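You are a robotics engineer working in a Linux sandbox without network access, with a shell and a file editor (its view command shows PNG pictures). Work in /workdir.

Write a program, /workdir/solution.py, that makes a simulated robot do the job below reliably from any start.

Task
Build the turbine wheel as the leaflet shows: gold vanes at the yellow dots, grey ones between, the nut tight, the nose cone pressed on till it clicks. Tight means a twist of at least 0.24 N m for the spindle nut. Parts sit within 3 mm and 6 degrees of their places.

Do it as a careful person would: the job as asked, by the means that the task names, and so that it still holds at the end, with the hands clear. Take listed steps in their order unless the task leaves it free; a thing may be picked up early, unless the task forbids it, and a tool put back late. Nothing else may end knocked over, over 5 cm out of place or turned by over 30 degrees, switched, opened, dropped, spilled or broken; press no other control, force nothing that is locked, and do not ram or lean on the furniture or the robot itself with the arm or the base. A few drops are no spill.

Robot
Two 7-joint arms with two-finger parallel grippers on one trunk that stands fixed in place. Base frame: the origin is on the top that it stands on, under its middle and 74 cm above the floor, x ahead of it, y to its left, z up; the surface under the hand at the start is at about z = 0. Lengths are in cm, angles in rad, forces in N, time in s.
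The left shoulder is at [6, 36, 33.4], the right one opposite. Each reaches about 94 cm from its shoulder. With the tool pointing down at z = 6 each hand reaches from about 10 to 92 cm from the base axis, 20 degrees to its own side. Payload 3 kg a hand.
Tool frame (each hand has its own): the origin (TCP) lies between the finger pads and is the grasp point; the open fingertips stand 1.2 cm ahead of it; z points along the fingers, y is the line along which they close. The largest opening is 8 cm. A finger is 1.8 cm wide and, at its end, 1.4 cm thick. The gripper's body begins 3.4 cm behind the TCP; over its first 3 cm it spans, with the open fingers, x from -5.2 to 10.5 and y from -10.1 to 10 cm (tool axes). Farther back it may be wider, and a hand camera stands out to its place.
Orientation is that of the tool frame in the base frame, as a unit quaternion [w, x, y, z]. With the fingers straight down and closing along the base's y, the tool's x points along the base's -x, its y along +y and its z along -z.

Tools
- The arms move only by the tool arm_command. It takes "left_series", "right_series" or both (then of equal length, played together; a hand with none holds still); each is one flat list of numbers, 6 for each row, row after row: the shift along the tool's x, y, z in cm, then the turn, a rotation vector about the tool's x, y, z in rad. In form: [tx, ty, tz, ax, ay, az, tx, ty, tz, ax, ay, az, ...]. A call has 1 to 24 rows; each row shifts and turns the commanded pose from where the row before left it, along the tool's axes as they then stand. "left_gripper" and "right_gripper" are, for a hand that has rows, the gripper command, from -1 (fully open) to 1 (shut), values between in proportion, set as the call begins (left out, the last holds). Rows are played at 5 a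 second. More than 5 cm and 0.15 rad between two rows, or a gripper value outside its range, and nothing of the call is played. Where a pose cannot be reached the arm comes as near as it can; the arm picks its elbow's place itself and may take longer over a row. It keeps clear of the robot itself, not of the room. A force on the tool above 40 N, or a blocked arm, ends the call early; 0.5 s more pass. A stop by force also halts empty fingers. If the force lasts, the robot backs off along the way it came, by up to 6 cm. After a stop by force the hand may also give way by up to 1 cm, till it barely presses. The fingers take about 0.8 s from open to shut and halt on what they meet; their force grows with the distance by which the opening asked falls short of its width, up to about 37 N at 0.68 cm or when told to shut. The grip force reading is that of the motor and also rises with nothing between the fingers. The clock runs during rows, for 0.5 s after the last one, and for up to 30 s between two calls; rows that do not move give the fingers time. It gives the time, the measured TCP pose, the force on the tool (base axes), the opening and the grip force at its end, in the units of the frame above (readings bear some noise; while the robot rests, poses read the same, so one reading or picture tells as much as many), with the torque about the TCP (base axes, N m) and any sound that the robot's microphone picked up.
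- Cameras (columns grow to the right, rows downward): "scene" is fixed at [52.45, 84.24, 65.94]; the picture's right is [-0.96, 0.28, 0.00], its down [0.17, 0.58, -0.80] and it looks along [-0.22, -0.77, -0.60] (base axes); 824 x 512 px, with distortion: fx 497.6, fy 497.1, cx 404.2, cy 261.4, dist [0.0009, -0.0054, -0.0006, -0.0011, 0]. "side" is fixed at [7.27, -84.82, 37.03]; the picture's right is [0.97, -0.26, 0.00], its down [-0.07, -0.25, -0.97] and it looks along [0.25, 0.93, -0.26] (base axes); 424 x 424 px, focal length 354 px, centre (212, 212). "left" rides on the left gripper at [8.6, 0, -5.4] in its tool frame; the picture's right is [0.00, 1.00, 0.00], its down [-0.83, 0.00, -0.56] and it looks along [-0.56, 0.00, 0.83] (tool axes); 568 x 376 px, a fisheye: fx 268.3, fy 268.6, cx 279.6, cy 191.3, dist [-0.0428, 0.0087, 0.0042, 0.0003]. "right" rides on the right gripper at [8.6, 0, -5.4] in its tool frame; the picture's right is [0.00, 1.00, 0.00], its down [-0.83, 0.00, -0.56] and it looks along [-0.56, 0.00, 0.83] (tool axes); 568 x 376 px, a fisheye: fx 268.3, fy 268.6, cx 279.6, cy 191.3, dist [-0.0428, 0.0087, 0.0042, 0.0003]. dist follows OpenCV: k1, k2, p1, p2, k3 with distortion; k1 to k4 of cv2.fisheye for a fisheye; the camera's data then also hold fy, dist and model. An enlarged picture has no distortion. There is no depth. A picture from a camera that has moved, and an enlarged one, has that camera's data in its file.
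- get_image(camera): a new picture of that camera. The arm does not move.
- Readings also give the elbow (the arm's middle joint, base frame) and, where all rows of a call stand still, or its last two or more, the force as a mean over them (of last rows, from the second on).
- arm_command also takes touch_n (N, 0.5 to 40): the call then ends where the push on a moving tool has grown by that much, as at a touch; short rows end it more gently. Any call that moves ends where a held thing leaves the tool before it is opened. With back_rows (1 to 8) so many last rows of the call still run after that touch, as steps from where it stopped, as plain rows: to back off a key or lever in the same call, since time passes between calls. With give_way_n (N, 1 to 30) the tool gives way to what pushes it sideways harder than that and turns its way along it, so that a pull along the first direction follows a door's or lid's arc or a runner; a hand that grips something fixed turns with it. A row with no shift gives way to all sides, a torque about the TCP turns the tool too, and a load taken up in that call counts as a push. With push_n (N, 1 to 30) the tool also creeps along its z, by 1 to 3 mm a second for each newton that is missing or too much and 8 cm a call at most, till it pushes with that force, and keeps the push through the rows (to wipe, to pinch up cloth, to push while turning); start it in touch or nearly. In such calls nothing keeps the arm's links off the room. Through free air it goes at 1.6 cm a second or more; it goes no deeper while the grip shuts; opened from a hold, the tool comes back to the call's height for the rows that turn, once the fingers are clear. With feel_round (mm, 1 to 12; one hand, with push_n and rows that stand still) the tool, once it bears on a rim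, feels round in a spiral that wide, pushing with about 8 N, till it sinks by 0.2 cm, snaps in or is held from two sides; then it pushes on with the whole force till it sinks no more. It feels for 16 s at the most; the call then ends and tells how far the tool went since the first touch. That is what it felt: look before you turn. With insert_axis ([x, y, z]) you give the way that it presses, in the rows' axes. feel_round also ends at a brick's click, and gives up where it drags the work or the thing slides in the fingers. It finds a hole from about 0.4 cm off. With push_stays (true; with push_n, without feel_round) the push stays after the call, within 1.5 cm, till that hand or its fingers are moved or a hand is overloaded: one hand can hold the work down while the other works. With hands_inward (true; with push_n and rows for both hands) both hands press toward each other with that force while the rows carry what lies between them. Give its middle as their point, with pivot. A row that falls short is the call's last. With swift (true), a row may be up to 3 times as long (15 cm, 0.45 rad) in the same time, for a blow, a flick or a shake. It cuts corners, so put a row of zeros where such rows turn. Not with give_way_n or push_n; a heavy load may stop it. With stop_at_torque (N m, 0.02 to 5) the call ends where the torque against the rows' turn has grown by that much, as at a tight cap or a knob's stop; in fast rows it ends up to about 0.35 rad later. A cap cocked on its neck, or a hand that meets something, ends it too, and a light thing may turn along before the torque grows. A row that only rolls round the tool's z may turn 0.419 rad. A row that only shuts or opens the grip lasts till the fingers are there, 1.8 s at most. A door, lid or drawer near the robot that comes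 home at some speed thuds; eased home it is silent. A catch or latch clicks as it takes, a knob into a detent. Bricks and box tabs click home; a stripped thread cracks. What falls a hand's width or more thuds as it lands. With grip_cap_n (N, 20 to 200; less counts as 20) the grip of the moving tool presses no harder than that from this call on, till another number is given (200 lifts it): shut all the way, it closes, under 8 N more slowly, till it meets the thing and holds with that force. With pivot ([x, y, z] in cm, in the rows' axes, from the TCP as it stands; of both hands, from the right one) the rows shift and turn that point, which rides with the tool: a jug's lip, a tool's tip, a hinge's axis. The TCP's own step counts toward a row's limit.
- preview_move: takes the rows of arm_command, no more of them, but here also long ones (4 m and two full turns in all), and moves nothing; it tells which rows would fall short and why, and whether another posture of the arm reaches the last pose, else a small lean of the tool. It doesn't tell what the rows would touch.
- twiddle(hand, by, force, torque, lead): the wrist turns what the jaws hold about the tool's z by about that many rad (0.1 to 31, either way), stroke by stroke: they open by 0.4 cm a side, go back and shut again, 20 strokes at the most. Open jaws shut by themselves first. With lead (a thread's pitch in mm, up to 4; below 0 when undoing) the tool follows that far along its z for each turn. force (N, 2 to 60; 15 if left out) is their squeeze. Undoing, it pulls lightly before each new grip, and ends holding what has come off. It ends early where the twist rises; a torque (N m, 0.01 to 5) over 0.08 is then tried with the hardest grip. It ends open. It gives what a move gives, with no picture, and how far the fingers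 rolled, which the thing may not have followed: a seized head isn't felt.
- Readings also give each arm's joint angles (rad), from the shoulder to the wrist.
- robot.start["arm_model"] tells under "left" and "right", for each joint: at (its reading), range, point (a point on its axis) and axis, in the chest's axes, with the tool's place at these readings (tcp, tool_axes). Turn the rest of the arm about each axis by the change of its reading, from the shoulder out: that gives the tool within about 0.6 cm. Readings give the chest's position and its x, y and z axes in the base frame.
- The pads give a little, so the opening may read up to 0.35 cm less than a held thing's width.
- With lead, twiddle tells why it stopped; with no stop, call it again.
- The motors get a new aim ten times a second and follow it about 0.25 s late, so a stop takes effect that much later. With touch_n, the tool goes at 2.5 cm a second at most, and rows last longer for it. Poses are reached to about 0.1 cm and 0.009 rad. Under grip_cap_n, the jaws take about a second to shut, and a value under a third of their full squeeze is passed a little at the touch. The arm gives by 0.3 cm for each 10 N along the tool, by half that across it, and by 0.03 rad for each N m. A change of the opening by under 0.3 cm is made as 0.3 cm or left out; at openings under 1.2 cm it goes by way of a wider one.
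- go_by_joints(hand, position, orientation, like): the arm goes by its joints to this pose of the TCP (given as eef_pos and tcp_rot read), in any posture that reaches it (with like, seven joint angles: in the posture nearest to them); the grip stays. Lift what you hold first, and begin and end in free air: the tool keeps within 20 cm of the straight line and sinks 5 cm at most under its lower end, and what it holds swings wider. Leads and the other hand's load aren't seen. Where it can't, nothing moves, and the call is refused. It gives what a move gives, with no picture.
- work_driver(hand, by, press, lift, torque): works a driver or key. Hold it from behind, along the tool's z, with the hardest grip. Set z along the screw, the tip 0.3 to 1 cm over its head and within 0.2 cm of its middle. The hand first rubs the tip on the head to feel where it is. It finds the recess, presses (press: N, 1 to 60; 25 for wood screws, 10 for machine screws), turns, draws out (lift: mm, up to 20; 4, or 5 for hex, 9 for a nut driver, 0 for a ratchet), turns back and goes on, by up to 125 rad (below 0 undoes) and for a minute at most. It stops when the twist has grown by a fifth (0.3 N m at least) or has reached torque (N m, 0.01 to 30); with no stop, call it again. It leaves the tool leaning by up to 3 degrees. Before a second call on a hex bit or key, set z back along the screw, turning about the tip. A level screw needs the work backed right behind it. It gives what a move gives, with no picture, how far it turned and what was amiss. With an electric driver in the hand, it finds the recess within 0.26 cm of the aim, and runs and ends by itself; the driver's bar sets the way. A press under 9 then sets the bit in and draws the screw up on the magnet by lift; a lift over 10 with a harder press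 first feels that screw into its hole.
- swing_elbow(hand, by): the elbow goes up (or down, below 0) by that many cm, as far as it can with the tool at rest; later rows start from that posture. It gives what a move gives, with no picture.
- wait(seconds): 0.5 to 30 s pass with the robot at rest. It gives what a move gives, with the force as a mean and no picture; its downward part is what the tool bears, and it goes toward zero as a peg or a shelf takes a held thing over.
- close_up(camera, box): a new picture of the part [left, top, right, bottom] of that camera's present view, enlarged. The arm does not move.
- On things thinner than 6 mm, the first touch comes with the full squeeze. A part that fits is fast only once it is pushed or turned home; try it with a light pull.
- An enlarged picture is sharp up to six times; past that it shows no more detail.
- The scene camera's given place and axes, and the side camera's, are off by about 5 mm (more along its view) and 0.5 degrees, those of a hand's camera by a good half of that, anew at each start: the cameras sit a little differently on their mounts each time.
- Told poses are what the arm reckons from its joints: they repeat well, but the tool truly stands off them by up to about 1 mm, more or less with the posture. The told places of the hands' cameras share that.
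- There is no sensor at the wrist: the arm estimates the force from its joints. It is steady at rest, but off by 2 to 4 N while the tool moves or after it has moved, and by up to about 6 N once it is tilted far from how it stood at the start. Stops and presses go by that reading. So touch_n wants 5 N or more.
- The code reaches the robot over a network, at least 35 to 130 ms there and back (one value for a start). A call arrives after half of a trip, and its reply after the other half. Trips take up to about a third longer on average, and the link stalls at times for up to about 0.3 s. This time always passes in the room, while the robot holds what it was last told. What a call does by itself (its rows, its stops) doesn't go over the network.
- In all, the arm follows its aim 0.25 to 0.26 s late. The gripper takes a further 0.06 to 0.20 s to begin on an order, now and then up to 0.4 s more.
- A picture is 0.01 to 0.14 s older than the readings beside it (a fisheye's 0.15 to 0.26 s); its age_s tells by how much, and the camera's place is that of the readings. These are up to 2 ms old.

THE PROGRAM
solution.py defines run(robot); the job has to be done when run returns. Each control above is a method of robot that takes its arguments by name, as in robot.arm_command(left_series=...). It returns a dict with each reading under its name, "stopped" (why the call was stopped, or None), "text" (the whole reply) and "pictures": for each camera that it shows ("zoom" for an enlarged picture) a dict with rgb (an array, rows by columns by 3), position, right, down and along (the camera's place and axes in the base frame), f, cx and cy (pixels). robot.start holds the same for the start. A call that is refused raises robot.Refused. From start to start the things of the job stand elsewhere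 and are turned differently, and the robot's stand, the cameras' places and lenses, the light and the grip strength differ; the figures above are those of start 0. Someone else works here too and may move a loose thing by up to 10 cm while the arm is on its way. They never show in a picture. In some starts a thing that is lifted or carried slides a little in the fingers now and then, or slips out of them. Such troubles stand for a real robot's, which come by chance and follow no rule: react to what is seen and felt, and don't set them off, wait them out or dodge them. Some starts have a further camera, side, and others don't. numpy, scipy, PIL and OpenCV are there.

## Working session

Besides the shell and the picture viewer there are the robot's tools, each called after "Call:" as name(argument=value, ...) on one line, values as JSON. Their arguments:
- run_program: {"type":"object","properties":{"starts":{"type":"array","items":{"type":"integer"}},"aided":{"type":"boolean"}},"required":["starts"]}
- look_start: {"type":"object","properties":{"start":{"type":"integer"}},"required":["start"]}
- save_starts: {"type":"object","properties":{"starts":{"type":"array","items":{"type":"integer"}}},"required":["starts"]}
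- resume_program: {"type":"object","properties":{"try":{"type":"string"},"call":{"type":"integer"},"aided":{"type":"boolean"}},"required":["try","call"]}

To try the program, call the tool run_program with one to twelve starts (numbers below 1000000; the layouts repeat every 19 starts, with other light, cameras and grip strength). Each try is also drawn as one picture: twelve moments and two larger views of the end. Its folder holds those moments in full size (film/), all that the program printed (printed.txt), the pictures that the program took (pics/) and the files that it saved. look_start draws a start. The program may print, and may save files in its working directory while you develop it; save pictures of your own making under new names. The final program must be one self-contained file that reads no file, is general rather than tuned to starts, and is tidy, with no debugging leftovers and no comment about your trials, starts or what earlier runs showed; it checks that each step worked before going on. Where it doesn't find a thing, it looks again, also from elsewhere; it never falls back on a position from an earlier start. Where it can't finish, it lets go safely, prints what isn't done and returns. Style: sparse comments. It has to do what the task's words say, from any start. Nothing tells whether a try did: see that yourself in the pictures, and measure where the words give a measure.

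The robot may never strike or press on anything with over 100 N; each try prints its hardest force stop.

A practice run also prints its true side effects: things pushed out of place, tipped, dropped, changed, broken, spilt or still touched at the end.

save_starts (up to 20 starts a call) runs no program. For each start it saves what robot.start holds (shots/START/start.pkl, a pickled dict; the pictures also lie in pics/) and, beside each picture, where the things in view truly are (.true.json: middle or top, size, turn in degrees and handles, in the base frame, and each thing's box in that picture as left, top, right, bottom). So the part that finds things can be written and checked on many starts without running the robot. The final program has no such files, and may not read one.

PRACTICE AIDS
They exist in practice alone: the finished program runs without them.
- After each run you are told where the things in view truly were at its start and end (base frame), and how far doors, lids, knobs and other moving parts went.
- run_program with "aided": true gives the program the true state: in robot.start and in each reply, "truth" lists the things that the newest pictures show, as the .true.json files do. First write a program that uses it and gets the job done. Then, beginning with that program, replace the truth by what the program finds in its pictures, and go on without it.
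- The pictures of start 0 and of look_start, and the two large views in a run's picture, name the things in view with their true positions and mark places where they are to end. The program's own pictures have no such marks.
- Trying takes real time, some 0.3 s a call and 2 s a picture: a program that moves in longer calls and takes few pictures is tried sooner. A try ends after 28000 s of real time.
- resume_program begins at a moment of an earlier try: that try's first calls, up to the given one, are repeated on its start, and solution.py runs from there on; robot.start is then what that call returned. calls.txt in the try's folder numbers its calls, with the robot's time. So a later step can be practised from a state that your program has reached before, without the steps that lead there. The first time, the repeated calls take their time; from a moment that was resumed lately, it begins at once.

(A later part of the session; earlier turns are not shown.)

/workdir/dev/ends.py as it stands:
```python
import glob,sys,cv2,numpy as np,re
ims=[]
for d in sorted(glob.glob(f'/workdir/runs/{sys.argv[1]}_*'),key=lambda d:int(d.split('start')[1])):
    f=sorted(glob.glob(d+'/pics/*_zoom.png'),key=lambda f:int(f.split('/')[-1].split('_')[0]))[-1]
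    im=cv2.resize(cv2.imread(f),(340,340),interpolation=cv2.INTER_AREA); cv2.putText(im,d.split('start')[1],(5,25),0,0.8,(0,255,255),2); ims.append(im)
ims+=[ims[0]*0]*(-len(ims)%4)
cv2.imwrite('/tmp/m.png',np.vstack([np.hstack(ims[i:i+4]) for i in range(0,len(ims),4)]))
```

Call:
run_program(starts=[154,155,157,159,161,162,163,164,167,168,169,177])

```text
start 154: the program ran to its end; ended at 1037 s after 686 calls; force stops 0; side effects: none; picture: runs/059_start154/film.png
truly, at the start (base frame, cm): brass sleeve middle [29.3, 34.9, 0.8], turned 125.0 degrees; turbine disc middle [48.8, 30.5, 2.1], turned 6.0 degrees; gold turbine vane middle [21.5, 4.1, 1.1], turned 111.0 degrees; grey turbine vane middle [31.1, 9.7, 1.1], turned 79.0 degrees; gold turbine vane middle [19.8, 12.4, 1.1], turned 114.0 degrees; grey turbine vane middle [39.9, 6.3, 1.1], turned 86.0 degrees; gold turbine vane middle [46.9, 12.5, 1.1], turned 75.0 degrees; grey turbine vane middle [19.7, 19.4, 1.1], turned 26.0 degrees; gold turbine vane middle [32.2, -23.2, 1.1], turned -72.0 degrees; grey turbine vane middle [13.3, -11.3, 1.1], turned -73.0 degrees; gold turbine vane middle [28.8, -13.9, 1.1], turned -77.0 degrees; grey turbine vane middle [39.5, -22.9, 1.1], turned -68.0 degrees; gold turbine vane middle [25.9, -31.2, 1.1], turned 7.0 degrees; grey turbine vane middle [38.2, -31.6, 1.1], turned -79.0 degrees; cover plate middle [49.3, -15.5, 1.0], turned 96.0 degrees; thick washer middle [22.8, -14.4, 0.5], turned -99.0 degrees
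truly, at the end (base frame, cm): brass sleeve middle [37.5, -5.0, 4.8], turned -103.0 degrees; turbine disc middle [37.5, -5.0, 7.6], turned -30.0 degrees; gold turbine vane middle [37.5, -11.8, 6.9], turned -90.0 degrees; grey turbine vane middle [30.6, -5.0, 6.9], turned 180.0 degrees; gold turbine vane middle [31.6, -8.4, 6.9], turned -150.0 degrees; grey turbine vane middle [40.9, 1.0, 6.9], turned 60.0 degrees; gold turbine vane middle [43.4, -1.6, 6.9], turned 30.0 degrees; grey turbine vane middle [34.1, -10.9, 6.9], turned -120.0 degrees; gold turbine vane middle [43.4, -8.4, 6.9], turned -30.0 degrees; grey turbine vane middle [34.1, 1.0, 6.9], turned 120.0 degrees; gold turbine vane middle [31.6, -1.5, 6.9], turned 150.0 degrees; grey turbine vane middle [40.9, -10.9, 6.9], turned -60.0 degrees; gold turbine vane middle [37.5, 1.9, 6.9], turned 90.0 degrees; grey turbine vane middle [44.3, -5.0, 6.9], turned 0.0 degrees; cover plate middle [37.5, -5.0, 9.0], turned 126.0 degrees; thick washer middle [37.4, -5.0, 10.4], turned -71.0 degrees
Trying again: the sleeve was missed by the fingers.
The turbine wheel is built.

start 155: the program ran to its end; ended at 1079 s after 670 calls; force stops 0; side effects: none; picture: runs/059_start155/film.png
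truly, at the start (base frame, cm): brass sleeve middle [55.8, 30.5, 0.8], turned 151.0 degrees; turbine disc middle [48.8, 18.0, 2.1], turned -106.0 degrees; gold turbine vane middle [21.9, 5.0, 1.1], turned 54.0 degrees; grey turbine vane middle [29.5, 8.7, 1.1], turned 85.0 degrees; gold turbine vane middle [31.8, 25.9, 1.1], turned 80.0 degrees; grey turbine vane middle [35.5, 13.8, 1.1], turned -72.0 degrees; gold turbine vane middle [38.0, 27.5, 1.1], turned 92.0 degrees; grey turbine vane middle [25.8, 21.4, 1.1], turned 106.0 degrees; gold turbine vane middle [31.6, -14.0, 1.1], turned -75.0 degrees; grey turbine vane middle [16.3, -11.9, 1.1], turned -109.0 degrees; gold turbine vane middle [37.1, -13.5, 1.1], turned -83.0 degrees; grey turbine vane middle [32.2, -23.2, 1.1], turned -85.0 degrees; gold turbine vane middle [22.8, -21.3, 1.1], turned 85.0 degrees; grey turbine vane middle [38.4, -22.6, 1.1], turned -100.0 degrees; cover plate middle [49.9, -11.2, 1.0], turned -9.0 degrees; thick washer middle [26.4, -33.7, 0.5], turned 42.0 degrees
truly, at the end (base frame, cm): brass sleeve middle [37.4, 0.0, 4.8], turned 120.0 degrees; turbine disc middle [37.5, 0.0, 7.6], turned -90.0 degrees; gold turbine vane middle [43.4, -3.5, 6.9], turned -30.0 degrees; grey turbine vane middle [44.3, 0.0, 6.9], turned 0.0 degrees; gold turbine vane middle [37.4, -6.8, 6.9], turned -90.0 degrees; grey turbine vane middle [40.9, -6.0, 6.9], turned -60.0 degrees; gold turbine vane middle [31.6, 3.4, 6.9], turned 150.0 degrees; grey turbine vane middle [41.0, 5.9, 6.9], turned 60.0 degrees; gold turbine vane middle [31.5, -3.4, 6.9], turned -150.0 degrees; grey turbine vane middle [30.7, 0.0, 6.9], turned 180.0 degrees; gold turbine vane middle [37.5, 6.8, 6.9], turned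 90.0 degrees; grey turbine vane middle [34.1, 5.9, 6.9], turned 120.0 degrees; gold turbine vane middle [43.4, 3.4, 6.9], turned 30.0 degrees; grey turbine vane middle [34.0, -5.9, 6.9], turned -120.0 degrees; cover plate middle [37.5, 0.0, 9.0], turned -10.0 degrees; thick washer middle [37.5, 0.1, 10.4], turned 101.0 degrees
The turbine wheel is built.

start 157: the program ran to its end; ended at 996 s after 633 calls; force stops 0; side effects: none; picture: runs/059_start157/film.png
truly, at the start (base frame, cm): brass sleeve middle [13.0, 21.9, 0.8], turned 103.0 degrees; turbine disc middle [48.1, 43.7, 2.1], turned 15.0 degrees; gold turbine vane middle [21.4, 24.1, 1.1], turned 113.0 degrees; grey turbine vane middle [19.2, 10.5, 1.1], turned -149.0 degrees; gold turbine vane middle [43.8, 28.9, 1.1], turned -90.0 degrees; grey turbine vane middle [50.4, 23.9, 1.1], turned 75.0 degrees; gold turbine vane middle [31.2, 24.0, 1.1], turned 105.0 degrees; grey turbine vane middle [37.2, 41.3, 1.1], turned 93.0 degrees; gold turbine vane middle [19.2, 2.7, 1.1], turned -120.0 degrees; grey turbine vane middle [27.6, -5.2, 1.1], turned -98.0 degrees; gold turbine vane middle [36.3, -6.0, 1.1], turned -116.0 degrees; grey turbine vane middle [18.6, -10.6, 1.1], turned 2.0 degrees; gold turbine vane middle [25.0, -20.7, 1.1], turned -76.0 degrees; grey turbine vane middle [34.6, -15.1, 1.1], turned -71.0 degrees; cover plate middle [48.6, -3.3, 1.0], turned -153.0 degrees; thick washer middle [52.1, -16.1, 0.5], turned 43.0 degrees
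truly, at the end (base frame, cm): brass sleeve middle [37.5, 10.0, 4.8], turned 73.0 degrees; turbine disc middle [37.5, 10.0, 7.6], turned -29.0 degrees; gold turbine vane middle [43.3, 13.5, 6.9], turned 31.0 degrees; grey turbine vane middle [30.7, 9.9, 6.9], turned -179.0 degrees; gold turbine vane middle [31.6, 6.5, 6.9], turned -149.0 degrees; grey turbine vane middle [40.8, 15.9, 6.9], turned 61.0 degrees; gold turbine vane middle [31.5, 13.3, 6.9], turned 151.0 degrees; grey turbine vane middle [34.0, 15.8, 6.9], turned 121.0 degrees; gold turbine vane middle [37.4, 16.8, 6.9], turned 91.0 degrees; grey turbine vane middle [34.2, 4.0, 6.9], turned -119.0 degrees; gold turbine vane middle [37.6, 3.2, 6.9], turned -89.0 degrees; grey turbine vane middle [44.3, 10.1, 6.9], turned 1.0 degrees; gold turbine vane middle [43.5, 6.7, 6.9], turned -29.0 degrees; grey turbine vane middle [41.0, 4.1, 6.9], turned -59.0 degrees; cover plate middle [37.5, 9.9, 9.0], turned -123.0 degrees; thick washer middle [37.5, 10.0, 10.4], turned 71.0 degrees
Trying again: the grey vane was missed by the fingers.
The turbine wheel is built.

start 159: the program ran to its end; ended at 1583 s after 987 calls; force stops 0; side effects: none; picture: runs/059_start159/film.png
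truly, at the start (base frame, cm): brass sleeve middle [8.5, 11.2, 0.8], turned 64.0 degrees; turbine disc middle [46.8, 32.9, 2.1], turned 13.0 degrees; gold turbine vane middle [11.6, 18.8, 1.1], turned 96.0 degrees; grey turbine vane middle [16.1, 12.7, 1.1], turned 89.0 degrees; gold turbine vane middle [19.6, 26.8, 1.1], turned 74.0 degrees; grey turbine vane middle [23.7, 13.0, 1.1], turned 60.0 degrees; gold turbine vane middle [30.8, 24.0, 1.1], turned 74.0 degrees; grey turbine vane middle [3.4, 22.9, 1.1], turned 132.0 degrees; gold turbine vane middle [21.9, -11.0, 1.1], turned -76.0 degrees; grey turbine vane middle [10.6, -15.1, 1.1], turned -73.0 degrees; gold turbine vane middle [39.5, -16.4, 1.1], turned -71.0 degrees; grey turbine vane middle [21.1, -24.9, 1.1], turned -89.0 degrees; gold turbine vane middle [4.4, -13.0, 1.1], turned -71.0 degrees; grey turbine vane middle [32.1, -13.6, 1.1], turned -55.0 degrees; cover plate middle [12.1, -1.2, 1.0], turned 170.0 degrees; thick washer middle [23.6, -42.2, 0.5], turned 122.0 degrees
truly, at the end (base frame, cm): brass sleeve middle [27.5, 0.1, 4.8], turned 34.0 degrees; turbine disc middle [27.5, 0.0, 7.6], turned -30.0 degrees; gold turbine vane middle [27.5, 6.9, 6.9], turned 90.0 degrees; grey turbine vane middle [34.3, 0.0, 6.9], turned 0.0 degrees; gold turbine vane middle [21.6, 3.5, 6.9], turned 149.0 degrees; grey turbine vane middle [30.9, 5.9, 6.9], turned 60.0 degrees; gold turbine vane middle [33.4, 3.4, 6.9], turned 30.0 degrees; grey turbine vane middle [20.6, 0.1, 6.9], turned 180.0 degrees; gold turbine vane middle [21.5, -3.4, 6.9], turned -150.0 degrees; grey turbine vane middle [24.0, -5.9, 6.9], turned -121.0 degrees; gold turbine vane middle [33.4, -3.4, 6.9], turned -30.0 degrees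; grey turbine vane middle [24.1, 6.0, 6.9], turned 120.0 degrees; gold turbine vane middle [27.4, -6.8, 6.9], turned -90.0 degrees; grey turbine vane middle [30.8, -5.9, 6.9], turned -60.0 degrees; cover plate middle [27.4, 0.0, 9.0], turned -174.0 degrees; thick washer middle [27.4, 0.0, 10.4], turned -89.0 degrees
Trying again: stopped (left hand): the held thing left the tool; the commanded pose is now the measured one.
Trying again: the cover plate slipped out of the fingers.
Trying again: stopped (right hand): the held thing left the tool; the commanded pose is now the measured one.
Trying again: the sleeve slipped out of the fingers.
Trying again: the sleeve is not in its seat.
Trying again: the gold vane slipped out of the fingers.
Trying again: the gold vane slipped out of the fingers.
Trying again: the grey vane is not where it was.
Trying again: the grey vane slipped out of the fingers.
The turbine wheel is built.

start 161: the program ran to its end; ended at 1006 s after 674 calls; force stops 0; side effects: none; picture: runs/059_start161/film.png
truly, at the start (base frame, cm): brass sleeve middle [45.3, 20.1, 0.8], turned -145.0 degrees; turbine disc middle [48.1, 3.7, 2.1], turned 169.0 degrees; gold turbine vane middle [27.0, -0.8, 1.1], turned 61.0 degrees; grey turbine vane middle [26.5, 9.6, 1.1], turned 103.0 degrees; gold turbine vane middle [20.2, 6.8, 1.1], turned 106.0 degrees; grey turbine vane middle [36.9, 11.1, 1.1], turned 98.0 degrees; gold turbine vane middle [35.9, 19.0, 1.1], turned 67.0 degrees; grey turbine vane middle [22.6, 17.1, 1.1], turned 89.0 degrees; gold turbine vane middle [29.9, -14.4, 1.1], turned -77.0 degrees; grey turbine vane middle [18.9, -17.5, 1.1], turned -109.0 degrees; gold turbine vane middle [35.6, -19.5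, 1.1], turned -72.0 degrees; grey turbine vane middle [29.6, -28.4, 1.1], turned -95.0 degrees; gold turbine vane middle [31.9, -37.5, 1.1], turned -87.0 degrees; grey turbine vane middle [35.2, -29.6, 1.1], turned -60.0 degrees; cover plate middle [48.4, -21.3, 1.0], turned 148.0 degrees; thick washer middle [19.6, -44.6, 0.5], turned 152.0 degrees
truly, at the end (base frame, cm): brass sleeve middle [37.5, -5.0, 4.8], turned -180.0 degrees; turbine disc middle [37.5, -5.0, 7.6], turned 149.0 degrees; gold turbine vane middle [31.6, -8.4, 6.9], turned -150.0 degrees; grey turbine vane middle [30.7, -4.9, 6.9], turned 180.0 degrees; gold turbine vane middle [37.6, 1.8, 6.9], turned 89.0 degrees; grey turbine vane middle [41.0, 0.9, 6.9], turned 59.0 degrees; gold turbine vane middle [31.7, -1.5, 6.9], turned 149.0 degrees; grey turbine vane middle [44.3, -5.1, 6.9], turned 0.0 degrees; gold turbine vane middle [43.5, -1.7, 6.9], turned 30.0 degrees; grey turbine vane middle [34.1, -10.9, 6.9], turned -120.0 degrees; gold turbine vane middle [43.4, -8.5, 6.9], turned -30.0 degrees; grey turbine vane middle [34.2, 0.9, 6.9], turned 119.0 degrees; gold turbine vane middle [37.5, -11.8, 6.9], turned -90.0 degrees; grey turbine vane middle [40.9, -10.9, 6.9], turned -60.0 degrees; cover plate middle [37.5, -5.0, 9.0], turned 147.0 degrees; thick washer middle [37.5, -5.0, 10.4], turned 150.0 degrees
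Trying again: the gold vane slipped out of the fingers.
The turbine wheel is built.

start 162: the program ran to its end; ended at 1116 s after 726 calls; force stops 0; side effects: none; picture: runs/059_start162/film.png
truly, at the start (base frame, cm): brass sleeve middle [9.9, 17.8, 0.8], turned -12.0 degrees; turbine disc middle [49.8, 28.0, 2.1], turned 175.0 degrees; gold turbine vane middle [13.9, 10.2, 1.1], turned 68.0 degrees; grey turbine vane middle [23.6, 8.0, 1.1], turned 77.0 degrees; gold turbine vane middle [30.0, 17.2, 1.1], turned 124.0 degrees; grey turbine vane middle [38.8, 13.4, 1.1], turned 158.0 degrees; gold turbine vane middle [39.3, 29.8, 1.1], turned 73.0 degrees; grey turbine vane middle [22.2, 20.6, 1.1], turned 121.0 degrees; gold turbine vane middle [30.5, -14.3, 1.1], turned -58.0 degrees; grey turbine vane middle [24.0, -15.7, 1.1], turned -110.0 degrees; gold turbine vane middle [37.2, -11.0, 1.1], turned -103.0 degrees; grey turbine vane middle [38.5, -19.4, 1.1], turned -103.0 degrees; gold turbine vane middle [30.7, -25.1, 1.1], turned -92.0 degrees; grey turbine vane middle [43.2, -30.3, 1.1], turned 157.0 degrees; cover plate middle [11.0, -17.0, 1.0], turned -54.0 degrees; thick washer middle [23.4, -1.4, 0.5], turned -21.0 degrees
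truly, at the end (base frame, cm): turbine disc middle [37.5, 0.0, 7.6], turned -150.0 degrees; gold turbine vane middle [31.6, 3.5, 6.9], turned 150.0 degrees; grey turbine vane middle [30.7, 0.0, 6.9], turned -180.0 degrees; gold turbine vane middle [31.6, -3.4, 6.9], turned -150.0 degrees; grey turbine vane middle [40.9, -5.9, 6.9], turned -60.0 degrees; gold turbine vane middle [37.5, -6.8, 6.9], turned -90.0 degrees; grey turbine vane middle [34.1, -5.8, 6.9], turned -120.0 degrees; gold turbine vane middle [43.4, 3.5, 6.9], turned 30.0 degrees; grey turbine vane middle [34.0, 6.0, 6.9], turned 120.0 degrees; gold turbine vane middle [37.5, 6.9, 6.9], turned 90.0 degrees; grey turbine vane middle [44.3, 0.0, 6.9], turned 0.0 degrees; gold turbine vane middle [43.4, -3.4, 6.9], turned -31.0 degrees; grey turbine vane middle [40.9, 6.0, 6.9], turned 60.0 degrees; cover plate middle [37.5, 0.1, 9.0], turned -29.0 degrees; thick washer middle [37.4, 0.0, 10.4], turned 20.0 degrees; spindle nut middle [37.5, 0.0, 11.6], turned -10.0 degrees
The turbine wheel is built.

start 163: the program ran to its end; ended at 1575 s after 977 calls; force stops 0; side effects: none; picture: runs/059_start163/film.png
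truly, at the start (base frame, cm): brass sleeve middle [13.5, 60.5, 0.8], turned -127.0 degrees; turbine disc middle [51.0, 57.0, 2.1], turned -130.0 degrees; gold turbine vane middle [18.5, 40.7, 1.1], turned 110.0 degrees; grey turbine vane middle [38.9, 33.9, 1.1], turned 117.0 degrees; gold turbine vane middle [25.1, 52.6, 1.1], turned -126.0 degrees; grey turbine vane middle [22.8, 29.6, 1.1], turned 75.0 degrees; gold turbine vane middle [41.3, 42.5, 1.1], turned 104.0 degrees; grey turbine vane middle [10.3, 46.6, 1.1], turned 130.0 degrees; gold turbine vane middle [26.7, 15.1, 1.1], turned -115.0 degrees; grey turbine vane middle [21.4, 6.6, 1.1], turned -86.0 degrees; gold turbine vane middle [42.8, 9.9, 1.1], turned -70.0 degrees; grey turbine vane middle [27.5, -3.3, 1.1], turned -101.0 degrees; gold turbine vane middle [16.2, -1.5, 1.1], turned -129.0 degrees; grey turbine vane middle [34.6, 4.1, 1.1], turned -109.0 degrees; cover plate middle [48.0, -6.4, 1.0], turned 36.0 degrees; thick washer middle [9.1, -6.5, 0.5], turned 86.0 degrees
truly, at the end (base frame, cm): brass sleeve middle [32.5, 25.0, 4.8], turned 112.0 degrees; turbine disc middle [32.5, 25.0, 7.6], turned -90.0 degrees; gold turbine vane middle [38.4, 28.4, 6.9], turned 30.0 degrees; grey turbine vane middle [25.6, 25.0, 6.9], turned -180.0 degrees; gold turbine vane middle [26.6, 28.4, 6.9], turned 150.0 degrees; grey turbine vane middle [39.3, 25.0, 6.9], turned 0.0 degrees; gold turbine vane middle [32.5, 31.9, 6.9], turned 90.0 degrees; grey turbine vane middle [29.1, 31.0, 6.9], turned 119.0 degrees; gold turbine vane middle [38.4, 21.6, 6.9], turned -30.0 degrees; grey turbine vane middle [35.9, 30.9, 6.9], turned 60.0 degrees; gold turbine vane middle [32.5, 18.2, 6.9], turned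 -90.0 degrees; grey turbine vane middle [35.9, 19.1, 6.9], turned -60.0 degrees; gold turbine vane middle [26.6, 21.6, 6.9], turned -150.0 degrees; grey turbine vane middle [29.0, 19.1, 6.9], turned -120.0 degrees; cover plate middle [32.4, 25.0, 9.0], turned 65.0 degrees; thick washer middle [32.5, 25.0, 10.4], turned 114.0 degrees
Trying again: the gold vane slipped out of the fingers.
Trying again: the gold vane needs another grip.
Trying again: the sleeve slipped out of the fingers.
Trying again: the gold vane slipped out of the fingers.
Trying again: stopped (right hand): the held thing left the tool; the commanded pose is now the measured one.
Trying again: the grey vane slipped out of the fingers.
Trying again: the grey vane is not in its seat.
The turbine wheel is built.

start 164: the program ran to its end; ended at 965 s after 616 calls; force stops 0; side effects: none; picture: runs/059_start164/film.png
truly, at the start (base frame, cm): brass sleeve middle [31.2, 35.3, 0.8], turned -71.0 degrees; turbine disc middle [55.7, 31.3, 2.1], turned -152.0 degrees; gold turbine vane middle [18.3, 8.2, 1.1], turned 90.0 degrees; grey turbine vane middle [29.5, 16.2, 1.1], turned 94.0 degrees; gold turbine vane middle [23.8, 17.1, 1.1], turned -101.0 degrees; grey turbine vane middle [43.6, 11.4, 1.1], turned 66.0 degrees; gold turbine vane middle [33.2, 28.2, 1.1], turned 96.0 degrees; grey turbine vane middle [36.6, 15.6, 1.1], turned 71.0 degrees; gold turbine vane middle [25.9, -8.0, 1.1], turned -89.0 degrees; grey turbine vane middle [22.2, -16.3, 1.1], turned -69.0 degrees; gold turbine vane middle [30.9, -12.2, 1.1], turned -99.0 degrees; grey turbine vane middle [36.9, -17.7, 1.1], turned -81.0 degrees; gold turbine vane middle [24.8, -28.6, 1.1], turned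 -25.0 degrees; grey turbine vane middle [34.8, -27.6, 1.1], turned -87.0 degrees; cover plate middle [51.8, -35.0, 1.0], turned -3.0 degrees; thick washer middle [45.2, -11.4, 0.5], turned -2.0 degrees
truly, at the end (base frame, cm): brass sleeve middle [37.5, 0.0, 4.8], turned -101.0 degrees; turbine disc middle [37.5, 0.0, 7.6], turned -151.0 degrees; gold turbine vane middle [31.6, 3.5, 6.9], turned 149.0 degrees; grey turbine vane middle [44.3, -0.1, 6.9], turned -1.0 degrees; gold turbine vane middle [37.4, -6.9, 6.9], turned -91.0 degrees; grey turbine vane middle [40.8, -6.0, 6.9], turned -61.0 degrees; gold turbine vane middle [31.5, -3.4, 6.9], turned -151.0 degrees; grey turbine vane middle [41.0, 5.9, 6.9], turned 59.0 degrees; gold turbine vane middle [43.5, 3.4, 6.9], turned 30.0 degrees; grey turbine vane middle [34.1, 6.0, 6.9], turned 119.0 degrees; gold turbine vane middle [37.6, 6.8, 6.9], turned 89.0 degrees; grey turbine vane middle [30.6, 0.1, 6.9], turned 180.0 degrees; gold turbine vane middle [43.4, -3.5, 6.9], turned -31.0 degrees; grey turbine vane middle [34.0, -5.9, 6.9], turned -121.0 degrees; cover plate middle [37.4, 0.0, 9.0], turned 48.0 degrees; thick washer middle [37.5, 0.0, 10.4], turned -90.0 degrees
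The turbine wheel is built.

start 167: the program ran to its end; ended at 1526 s after 950 calls; force stops 0; side effects: none; picture: runs/059_start167/film.png
truly, at the start (base frame, cm): brass sleeve middle [8.5, 59.3, 0.8], turned -27.0 degrees; turbine disc middle [43.7, 51.1, 2.1], turned 6.0 degrees; gold turbine vane middle [19.3, 34.7, 1.1], turned 104.0 degrees; grey turbine vane middle [26.8, 38.8, 1.1], turned 101.0 degrees; gold turbine vane middle [27.6, 49.5, 1.1], turned 86.0 degrees; grey turbine vane middle [34.7, 36.7, 1.1], turned 106.0 degrees; gold turbine vane middle [33.0, 48.4, 1.1], turned 114.0 degrees; grey turbine vane middle [11.5, 46.0, 1.1], turned 100.0 degrees; gold turbine vane middle [18.5, 16.6, 1.1], turned -81.0 degrees; grey turbine vane middle [10.1, 14.2, 1.1], turned -60.0 degrees; gold turbine vane middle [26.7, 6.9, 1.1], turned -58.0 degrees; grey turbine vane middle [15.5, 4.2, 1.1], turned -90.0 degrees; gold turbine vane middle [7.5, 5.2, 1.1], turned -76.0 degrees; grey turbine vane middle [25.0, -3.2, 1.1], turned -117.0 degrees; cover plate middle [43.0, 5.3, 1.0], turned 154.0 degrees; thick washer middle [39.6, -13.6, 0.5], turned -160.0 degrees
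truly, at the end (base frame, cm): brass sleeve middle [32.5, 25.0, 4.8], turned 137.0 degrees; turbine disc middle [32.5, 25.0, 7.6], turned 30.0 degrees; gold turbine vane middle [38.4, 28.4, 6.9], turned 30.0 degrees; grey turbine vane middle [29.1, 30.9, 6.9], turned 120.0 degrees; gold turbine vane middle [26.6, 28.4, 6.9], turned 150.0 degrees; grey turbine vane middle [39.3, 25.0, 6.9], turned 0.0 degrees; gold turbine vane middle [26.6, 21.6, 6.9], turned -150.0 degrees; grey turbine vane middle [25.7, 25.0, 6.9], turned -180.0 degrees; gold turbine vane middle [32.5, 18.2, 6.9], turned -90.0 degrees; grey turbine vane middle [35.9, 19.1, 6.9], turned -60.0 degrees; gold turbine vane middle [38.4, 21.6, 6.9], turned -30.0 degrees; grey turbine vane middle [35.9, 30.9, 6.9], turned 60.0 degrees; gold turbine vane middle [32.5, 31.8, 6.9], turned 90.0 degrees; grey turbine vane middle [29.1, 19.1, 6.9], turned -120.0 degrees; cover plate middle [32.4, 25.0, 9.0], turned -180.0 degrees; thick washer middle [32.5, 25.0, 10.4], turned 73.0 degrees
Trying again: stopped (left hand): the held thing left the tool; the commanded pose is now the measured one.
Trying again: the sleeve slipped out of the fingers.
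Trying again: stopped (left hand): the held thing left the tool; the commanded pose is now the measured one.
Trying again: the grey vane slipped out of the fingers.
The turbine wheel is built.

start 168: the program ran to its end; ended at 1134 s after 739 calls; force stops 0; side effects: none; picture: runs/059_start168/film.png
truly, at the start (base frame, cm): brass sleeve middle [7.4, 14.4, 0.8], turned -102.0 degrees; turbine disc middle [49.1, -6.9, 2.1], turned -12.0 degrees; gold turbine vane middle [26.3, 3.9, 1.1], turned 105.0 degrees; grey turbine vane middle [31.7, 2.4, 1.1], turned 92.0 degrees; gold turbine vane middle [42.8, 20.2, 1.1], turned 66.0 degrees; grey turbine vane middle [38.0, 1.8, 1.1], turned -42.0 degrees; gold turbine vane middle [48.9, 7.0, 1.1], turned 84.0 degrees; grey turbine vane middle [13.3, 5.4, 1.1], turned 117.0 degrees; gold turbine vane middle [44.2, -26.8, 1.1], turned -174.0 degrees; grey turbine vane middle [24.2, -24.4, 1.1], turned -59.0 degrees; gold turbine vane middle [50.2, -20.3, 1.1], turned -82.0 degrees; grey turbine vane middle [31.0, -35.9, 1.1], turned -95.0 degrees; gold turbine vane middle [21.2, -33.8, 1.1], turned -108.0 degrees; grey turbine vane middle [33.0, -26.1, 1.1], turned -110.0 degrees; cover plate middle [20.1, -8.4, 1.0], turned 19.0 degrees; thick washer middle [47.2, -37.6, 0.5], turned -134.0 degrees
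truly, at the end (base frame, cm): turbine disc middle [37.5, -10.0, 7.6], turned -31.0 degrees; gold turbine vane middle [43.4, -6.7, 6.9], turned 29.0 degrees; grey turbine vane middle [41.0, -4.1, 6.9], turned 59.0 degrees; gold turbine vane middle [31.6, -6.5, 6.9], turned 149.0 degrees; grey turbine vane middle [44.3, -10.1, 6.9], turned 0.0 degrees; gold turbine vane middle [37.6, -3.1, 6.9], turned 89.0 degrees; grey turbine vane middle [34.0, -15.9, 6.9], turned -121.0 degrees; gold turbine vane middle [31.6, -13.3, 6.9], turned -150.0 degrees; grey turbine vane middle [34.1, -4.0, 6.9], turned 119.0 degrees; gold turbine vane middle [43.3, -13.5, 6.9], turned -31.0 degrees; grey turbine vane middle [40.8, -16.0, 6.9], turned -61.0 degrees; gold turbine vane middle [37.4, -16.9, 6.9], turned -90.0 degrees; grey turbine vane middle [30.6, -9.9, 6.9], turned 180.0 degrees; cover plate middle [37.5, -10.0, 9.0], turned 40.0 degrees; thick washer middle [37.6, -10.0, 10.4], turned -96.0 degrees; spindle nut middle [37.5, -10.0, 11.6], turned 16.0 degrees
Trying again: the gold vane slipped out of the fingers.
Trying again: the grey vane is not where it was.
Trying again: the cover plate is not where it was.
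The turbine wheel is built.

start 169: the program ran to its end; ended at 1063 s after 665 calls; force stops 0; side effects: none; picture: runs/059_start169/film.png
truly, at the start (base frame, cm): brass sleeve middle [11.1, 24.4, 0.8], turned 64.0 degrees; turbine disc middle [48.5, 22.9, 2.1], turned 65.0 degrees; gold turbine vane middle [23.7, 11.2, 1.1], turned 148.0 degrees; grey turbine vane middle [32.3, 16.0, 1.1], turned 83.0 degrees; gold turbine vane middle [31.4, 25.2, 1.1], turned -172.0 degrees; grey turbine vane middle [44.1, 10.2, 1.1], turned 116.0 degrees; gold turbine vane middle [37.4, 25.5, 1.1], turned 88.0 degrees; grey turbine vane middle [18.4, 24.2, 1.1], turned 95.0 degrees; gold turbine vane middle [20.3, -13.8, 1.1], turned -95.0 degrees; grey turbine vane middle [28.5, -7.6, 1.1], turned -52.0 degrees; gold turbine vane middle [33.7, -16.7, 1.1], turned -55.0 degrees; grey turbine vane middle [30.3, -25.8, 1.1], turned -62.0 degrees; gold turbine vane middle [16.0, -23.7, 1.1], turned -125.0 degrees; grey turbine vane middle [39.5, -28.0, 1.1], turned -116.0 degrees; cover plate middle [48.8, -11.0, 1.0], turned -22.0 degrees; thick washer middle [12.4, -15.2, 0.5], turned 51.0 degrees
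truly, at the end (base frame, cm): brass sleeve middle [37.5, 0.0, 4.8], turned 3.0 degrees; turbine disc middle [37.5, 0.0, 7.6], turned 30.0 degrees; gold turbine vane middle [43.4, -3.5, 6.9], turned -30.0 degrees; grey turbine vane middle [30.7, 0.0, 6.9], turned 180.0 degrees; gold turbine vane middle [31.6, 3.4, 6.9], turned 150.0 degrees; grey turbine vane middle [40.9, 5.9, 6.9], turned 60.0 degrees; gold turbine vane middle [43.4, 3.4, 6.9], turned 30.0 degrees; grey turbine vane middle [34.1, 5.9, 6.9], turned 120.0 degrees; gold turbine vane middle [37.5, 6.8, 6.9], turned 90.0 degrees; grey turbine vane middle [44.3, -0.1, 6.9], turned 0.0 degrees; gold turbine vane middle [31.6, -3.4, 6.9], turned -150.0 degrees; grey turbine vane middle [40.9, -6.0, 6.9], turned -60.0 degrees; gold turbine vane middle [37.5, -6.9, 6.9], turned -90.0 degrees; grey turbine vane middle [34.0, -6.0, 6.9], turned -121.0 degrees; cover plate middle [37.5, -0.1, 9.0], turned 7.0 degrees; thick washer middle [37.5, 0.0, 10.4], turned 79.0 degrees
The turbine wheel is built.

start 177: the program ran to its end; ended at 1079 s after 696 calls; force stops 0; side effects: none; picture: runs/059_start177/film.png
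truly, at the start (base frame, cm): brass sleeve middle [23.8, 32.9, 0.8], turned 42.0 degrees; turbine disc middle [54.4, 37.5, 2.1], turned -133.0 degrees; gold turbine vane middle [20.8, 13.2, 1.1], turned 65.0 degrees; grey turbine vane middle [26.1, 9.3, 1.1], turned 93.0 degrees; gold turbine vane middle [31.6, 19.3, 1.1], turned 119.0 degrees; grey turbine vane middle [34.0, 10.7, 1.1], turned 94.0 degrees; gold turbine vane middle [36.7, 27.2, 1.1], turned 76.0 degrees; grey turbine vane middle [13.7, 19.7, 1.1], turned 111.0 degrees; gold turbine vane middle [19.6, -12.4, 1.1], turned -65.0 degrees; grey turbine vane middle [26.4, -8.6, 1.1], turned -65.0 degrees; gold turbine vane middle [35.2, -14.0, 1.1], turned 41.0 degrees; grey turbine vane middle [44.3, -13.8, 1.1], turned -71.0 degrees; gold turbine vane middle [21.3, -23.7, 1.1], turned 28.0 degrees; grey turbine vane middle [31.6, -22.4, 1.1], turned -55.0 degrees; cover plate middle [55.0, -29.3, 1.0], turned -150.0 degrees; thick washer middle [21.2, -34.5, 0.5], turned 47.0 degrees
truly, at the end (base frame, cm): brass sleeve middle [37.5, 0.0, 4.8], turned -19.0 degrees; turbine disc middle [37.5, 0.0, 7.6], turned -150.0 degrees; gold turbine vane middle [37.5, -6.8, 6.9], turned -90.0 degrees; grey turbine vane middle [40.9, 5.9, 6.9], turned 60.0 degrees; gold turbine vane middle [31.6, -3.4, 6.9], turned -150.0 degrees; grey turbine vane middle [44.3, 0.0, 6.9], turned 0.0 degrees; gold turbine vane middle [31.6, 3.4, 6.9], turned 150.0 degrees; grey turbine vane middle [34.1, -5.9, 6.9], turned -120.0 degrees; gold turbine vane middle [43.4, -3.4, 6.9], turned -30.0 degrees; grey turbine vane middle [30.6, 0.0, 6.9], turned -180.0 degrees; gold turbine vane middle [43.4, 3.4, 6.9], turned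 30.0 degrees; grey turbine vane middle [41.0, -5.9, 6.9], turned -60.0 degrees; gold turbine vane middle [37.5, 6.8, 6.9], turned 90.0 degrees; grey turbine vane middle [34.1, 5.9, 6.9], turned 120.0 degrees; cover plate middle [37.5, 0.0, 9.0], turned 150.0 degrees; thick washer middle [37.4, 0.0, 10.4], turned -14.0 degrees
The turbine wheel is built.
```

```bash
cd /workdir; python3 dev/ends.py 059; python3 dev/wheelyaw.py 059 3; grep -c "slipped out" runs/059_*/printed.txt | tr '\n' ' '; echo; cat runs/059_*/printed.txt | sort | uniq -c; cmp solution.py runs/059_start177/solution.py && echo same; grep -il "thud" runs/059_*/calls.txt | wc -l; tail -3 runs/059_start177/calls.txt | cut -c1-200
```

```text
059_start154    .    -0.2  -0.1
059_start155    .    -0.1  -0.2
059_start157    .     1.0   1.0
059_start159    .    -0.6  -0.6
059_start161   -0.8  -0.9  -0.7
059_start162    .    -0.2  -0.2
059_start163    .    -0.2  -0.2
059_start164    .    -0.5  -0.6
059_start167    .    -0.1  -0.1
059_start168    .    -0.6  -0.5
059_start169    .    -0.1  -0.2
059_start177    .     0.3   0.3
runs/059_start154/printed.txt:0 runs/059_start155/printed.txt:0 runs/059_start157/printed.txt:0 runs/059_start159/printed.txt:5 runs/059_start161/printed.txt:1 runs/059_start162/printed.txt:0 runs/059_start163/printed.txt:4 runs/059_start164/printed.txt:0 runs/059_start167/printed.txt:2 runs/059_start168/printed.txt:1 runs/059_start169/printed.txt:0 runs/059_start177/printed.txt:0 
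     12 The turbine wheel is built.
      3 Trying again: stopped (left hand): the held thing left the tool; the commanded pose is now the measured one.
      2 Trying again: stopped (right hand): the held thing left the tool; the commanded pose is now the measured one.
      1 Trying again: the cover plate is not where it was.
      1 Trying again: the cover plate slipped out of the fingers.
      1 Trying again: the gold vane needs another grip.
      6 Trying again: the gold vane slipped out of the fingers.
      1 Trying again: the grey vane is not in its seat.
      2 Trying again: the grey vane is not where it was.
      3 Trying again: the grey vane slipped out of the fingers.
      1 Trying again: the grey vane was missed by the fingers.
      1 Trying again: the sleeve is not in its seat.
      3 Trying again: the sleeve slipped out of the fingers.
      1 Trying again: the sleeve was missed by the fingers.
same
0
693 1073.2 s close_up
694 1075.6 s go_by_joints
695 1078.5 s go_by_joints
```

View /tmp/m.png

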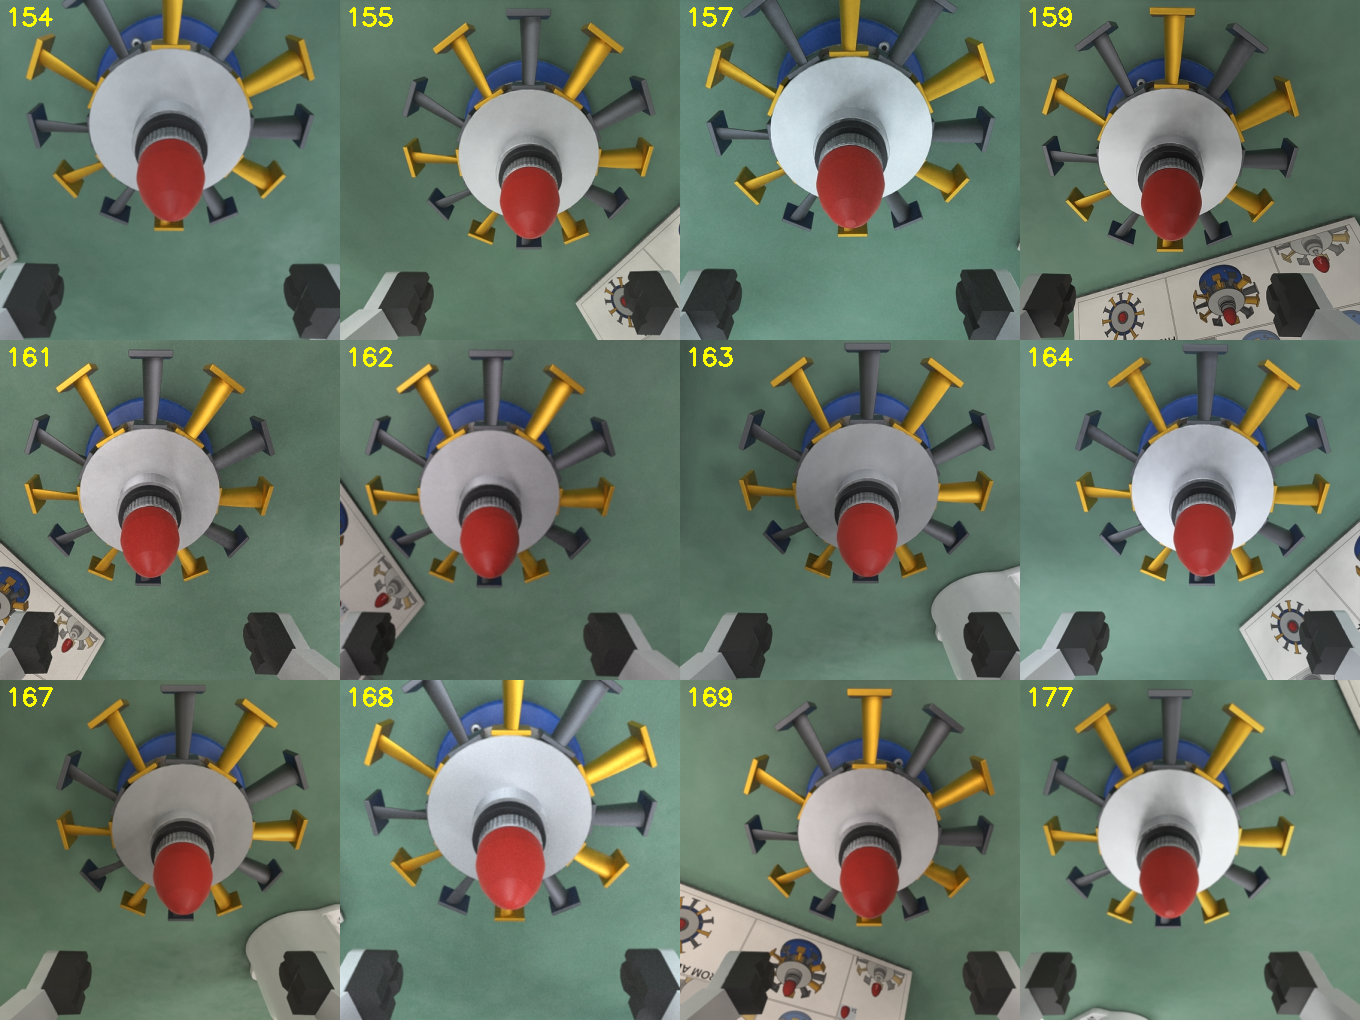

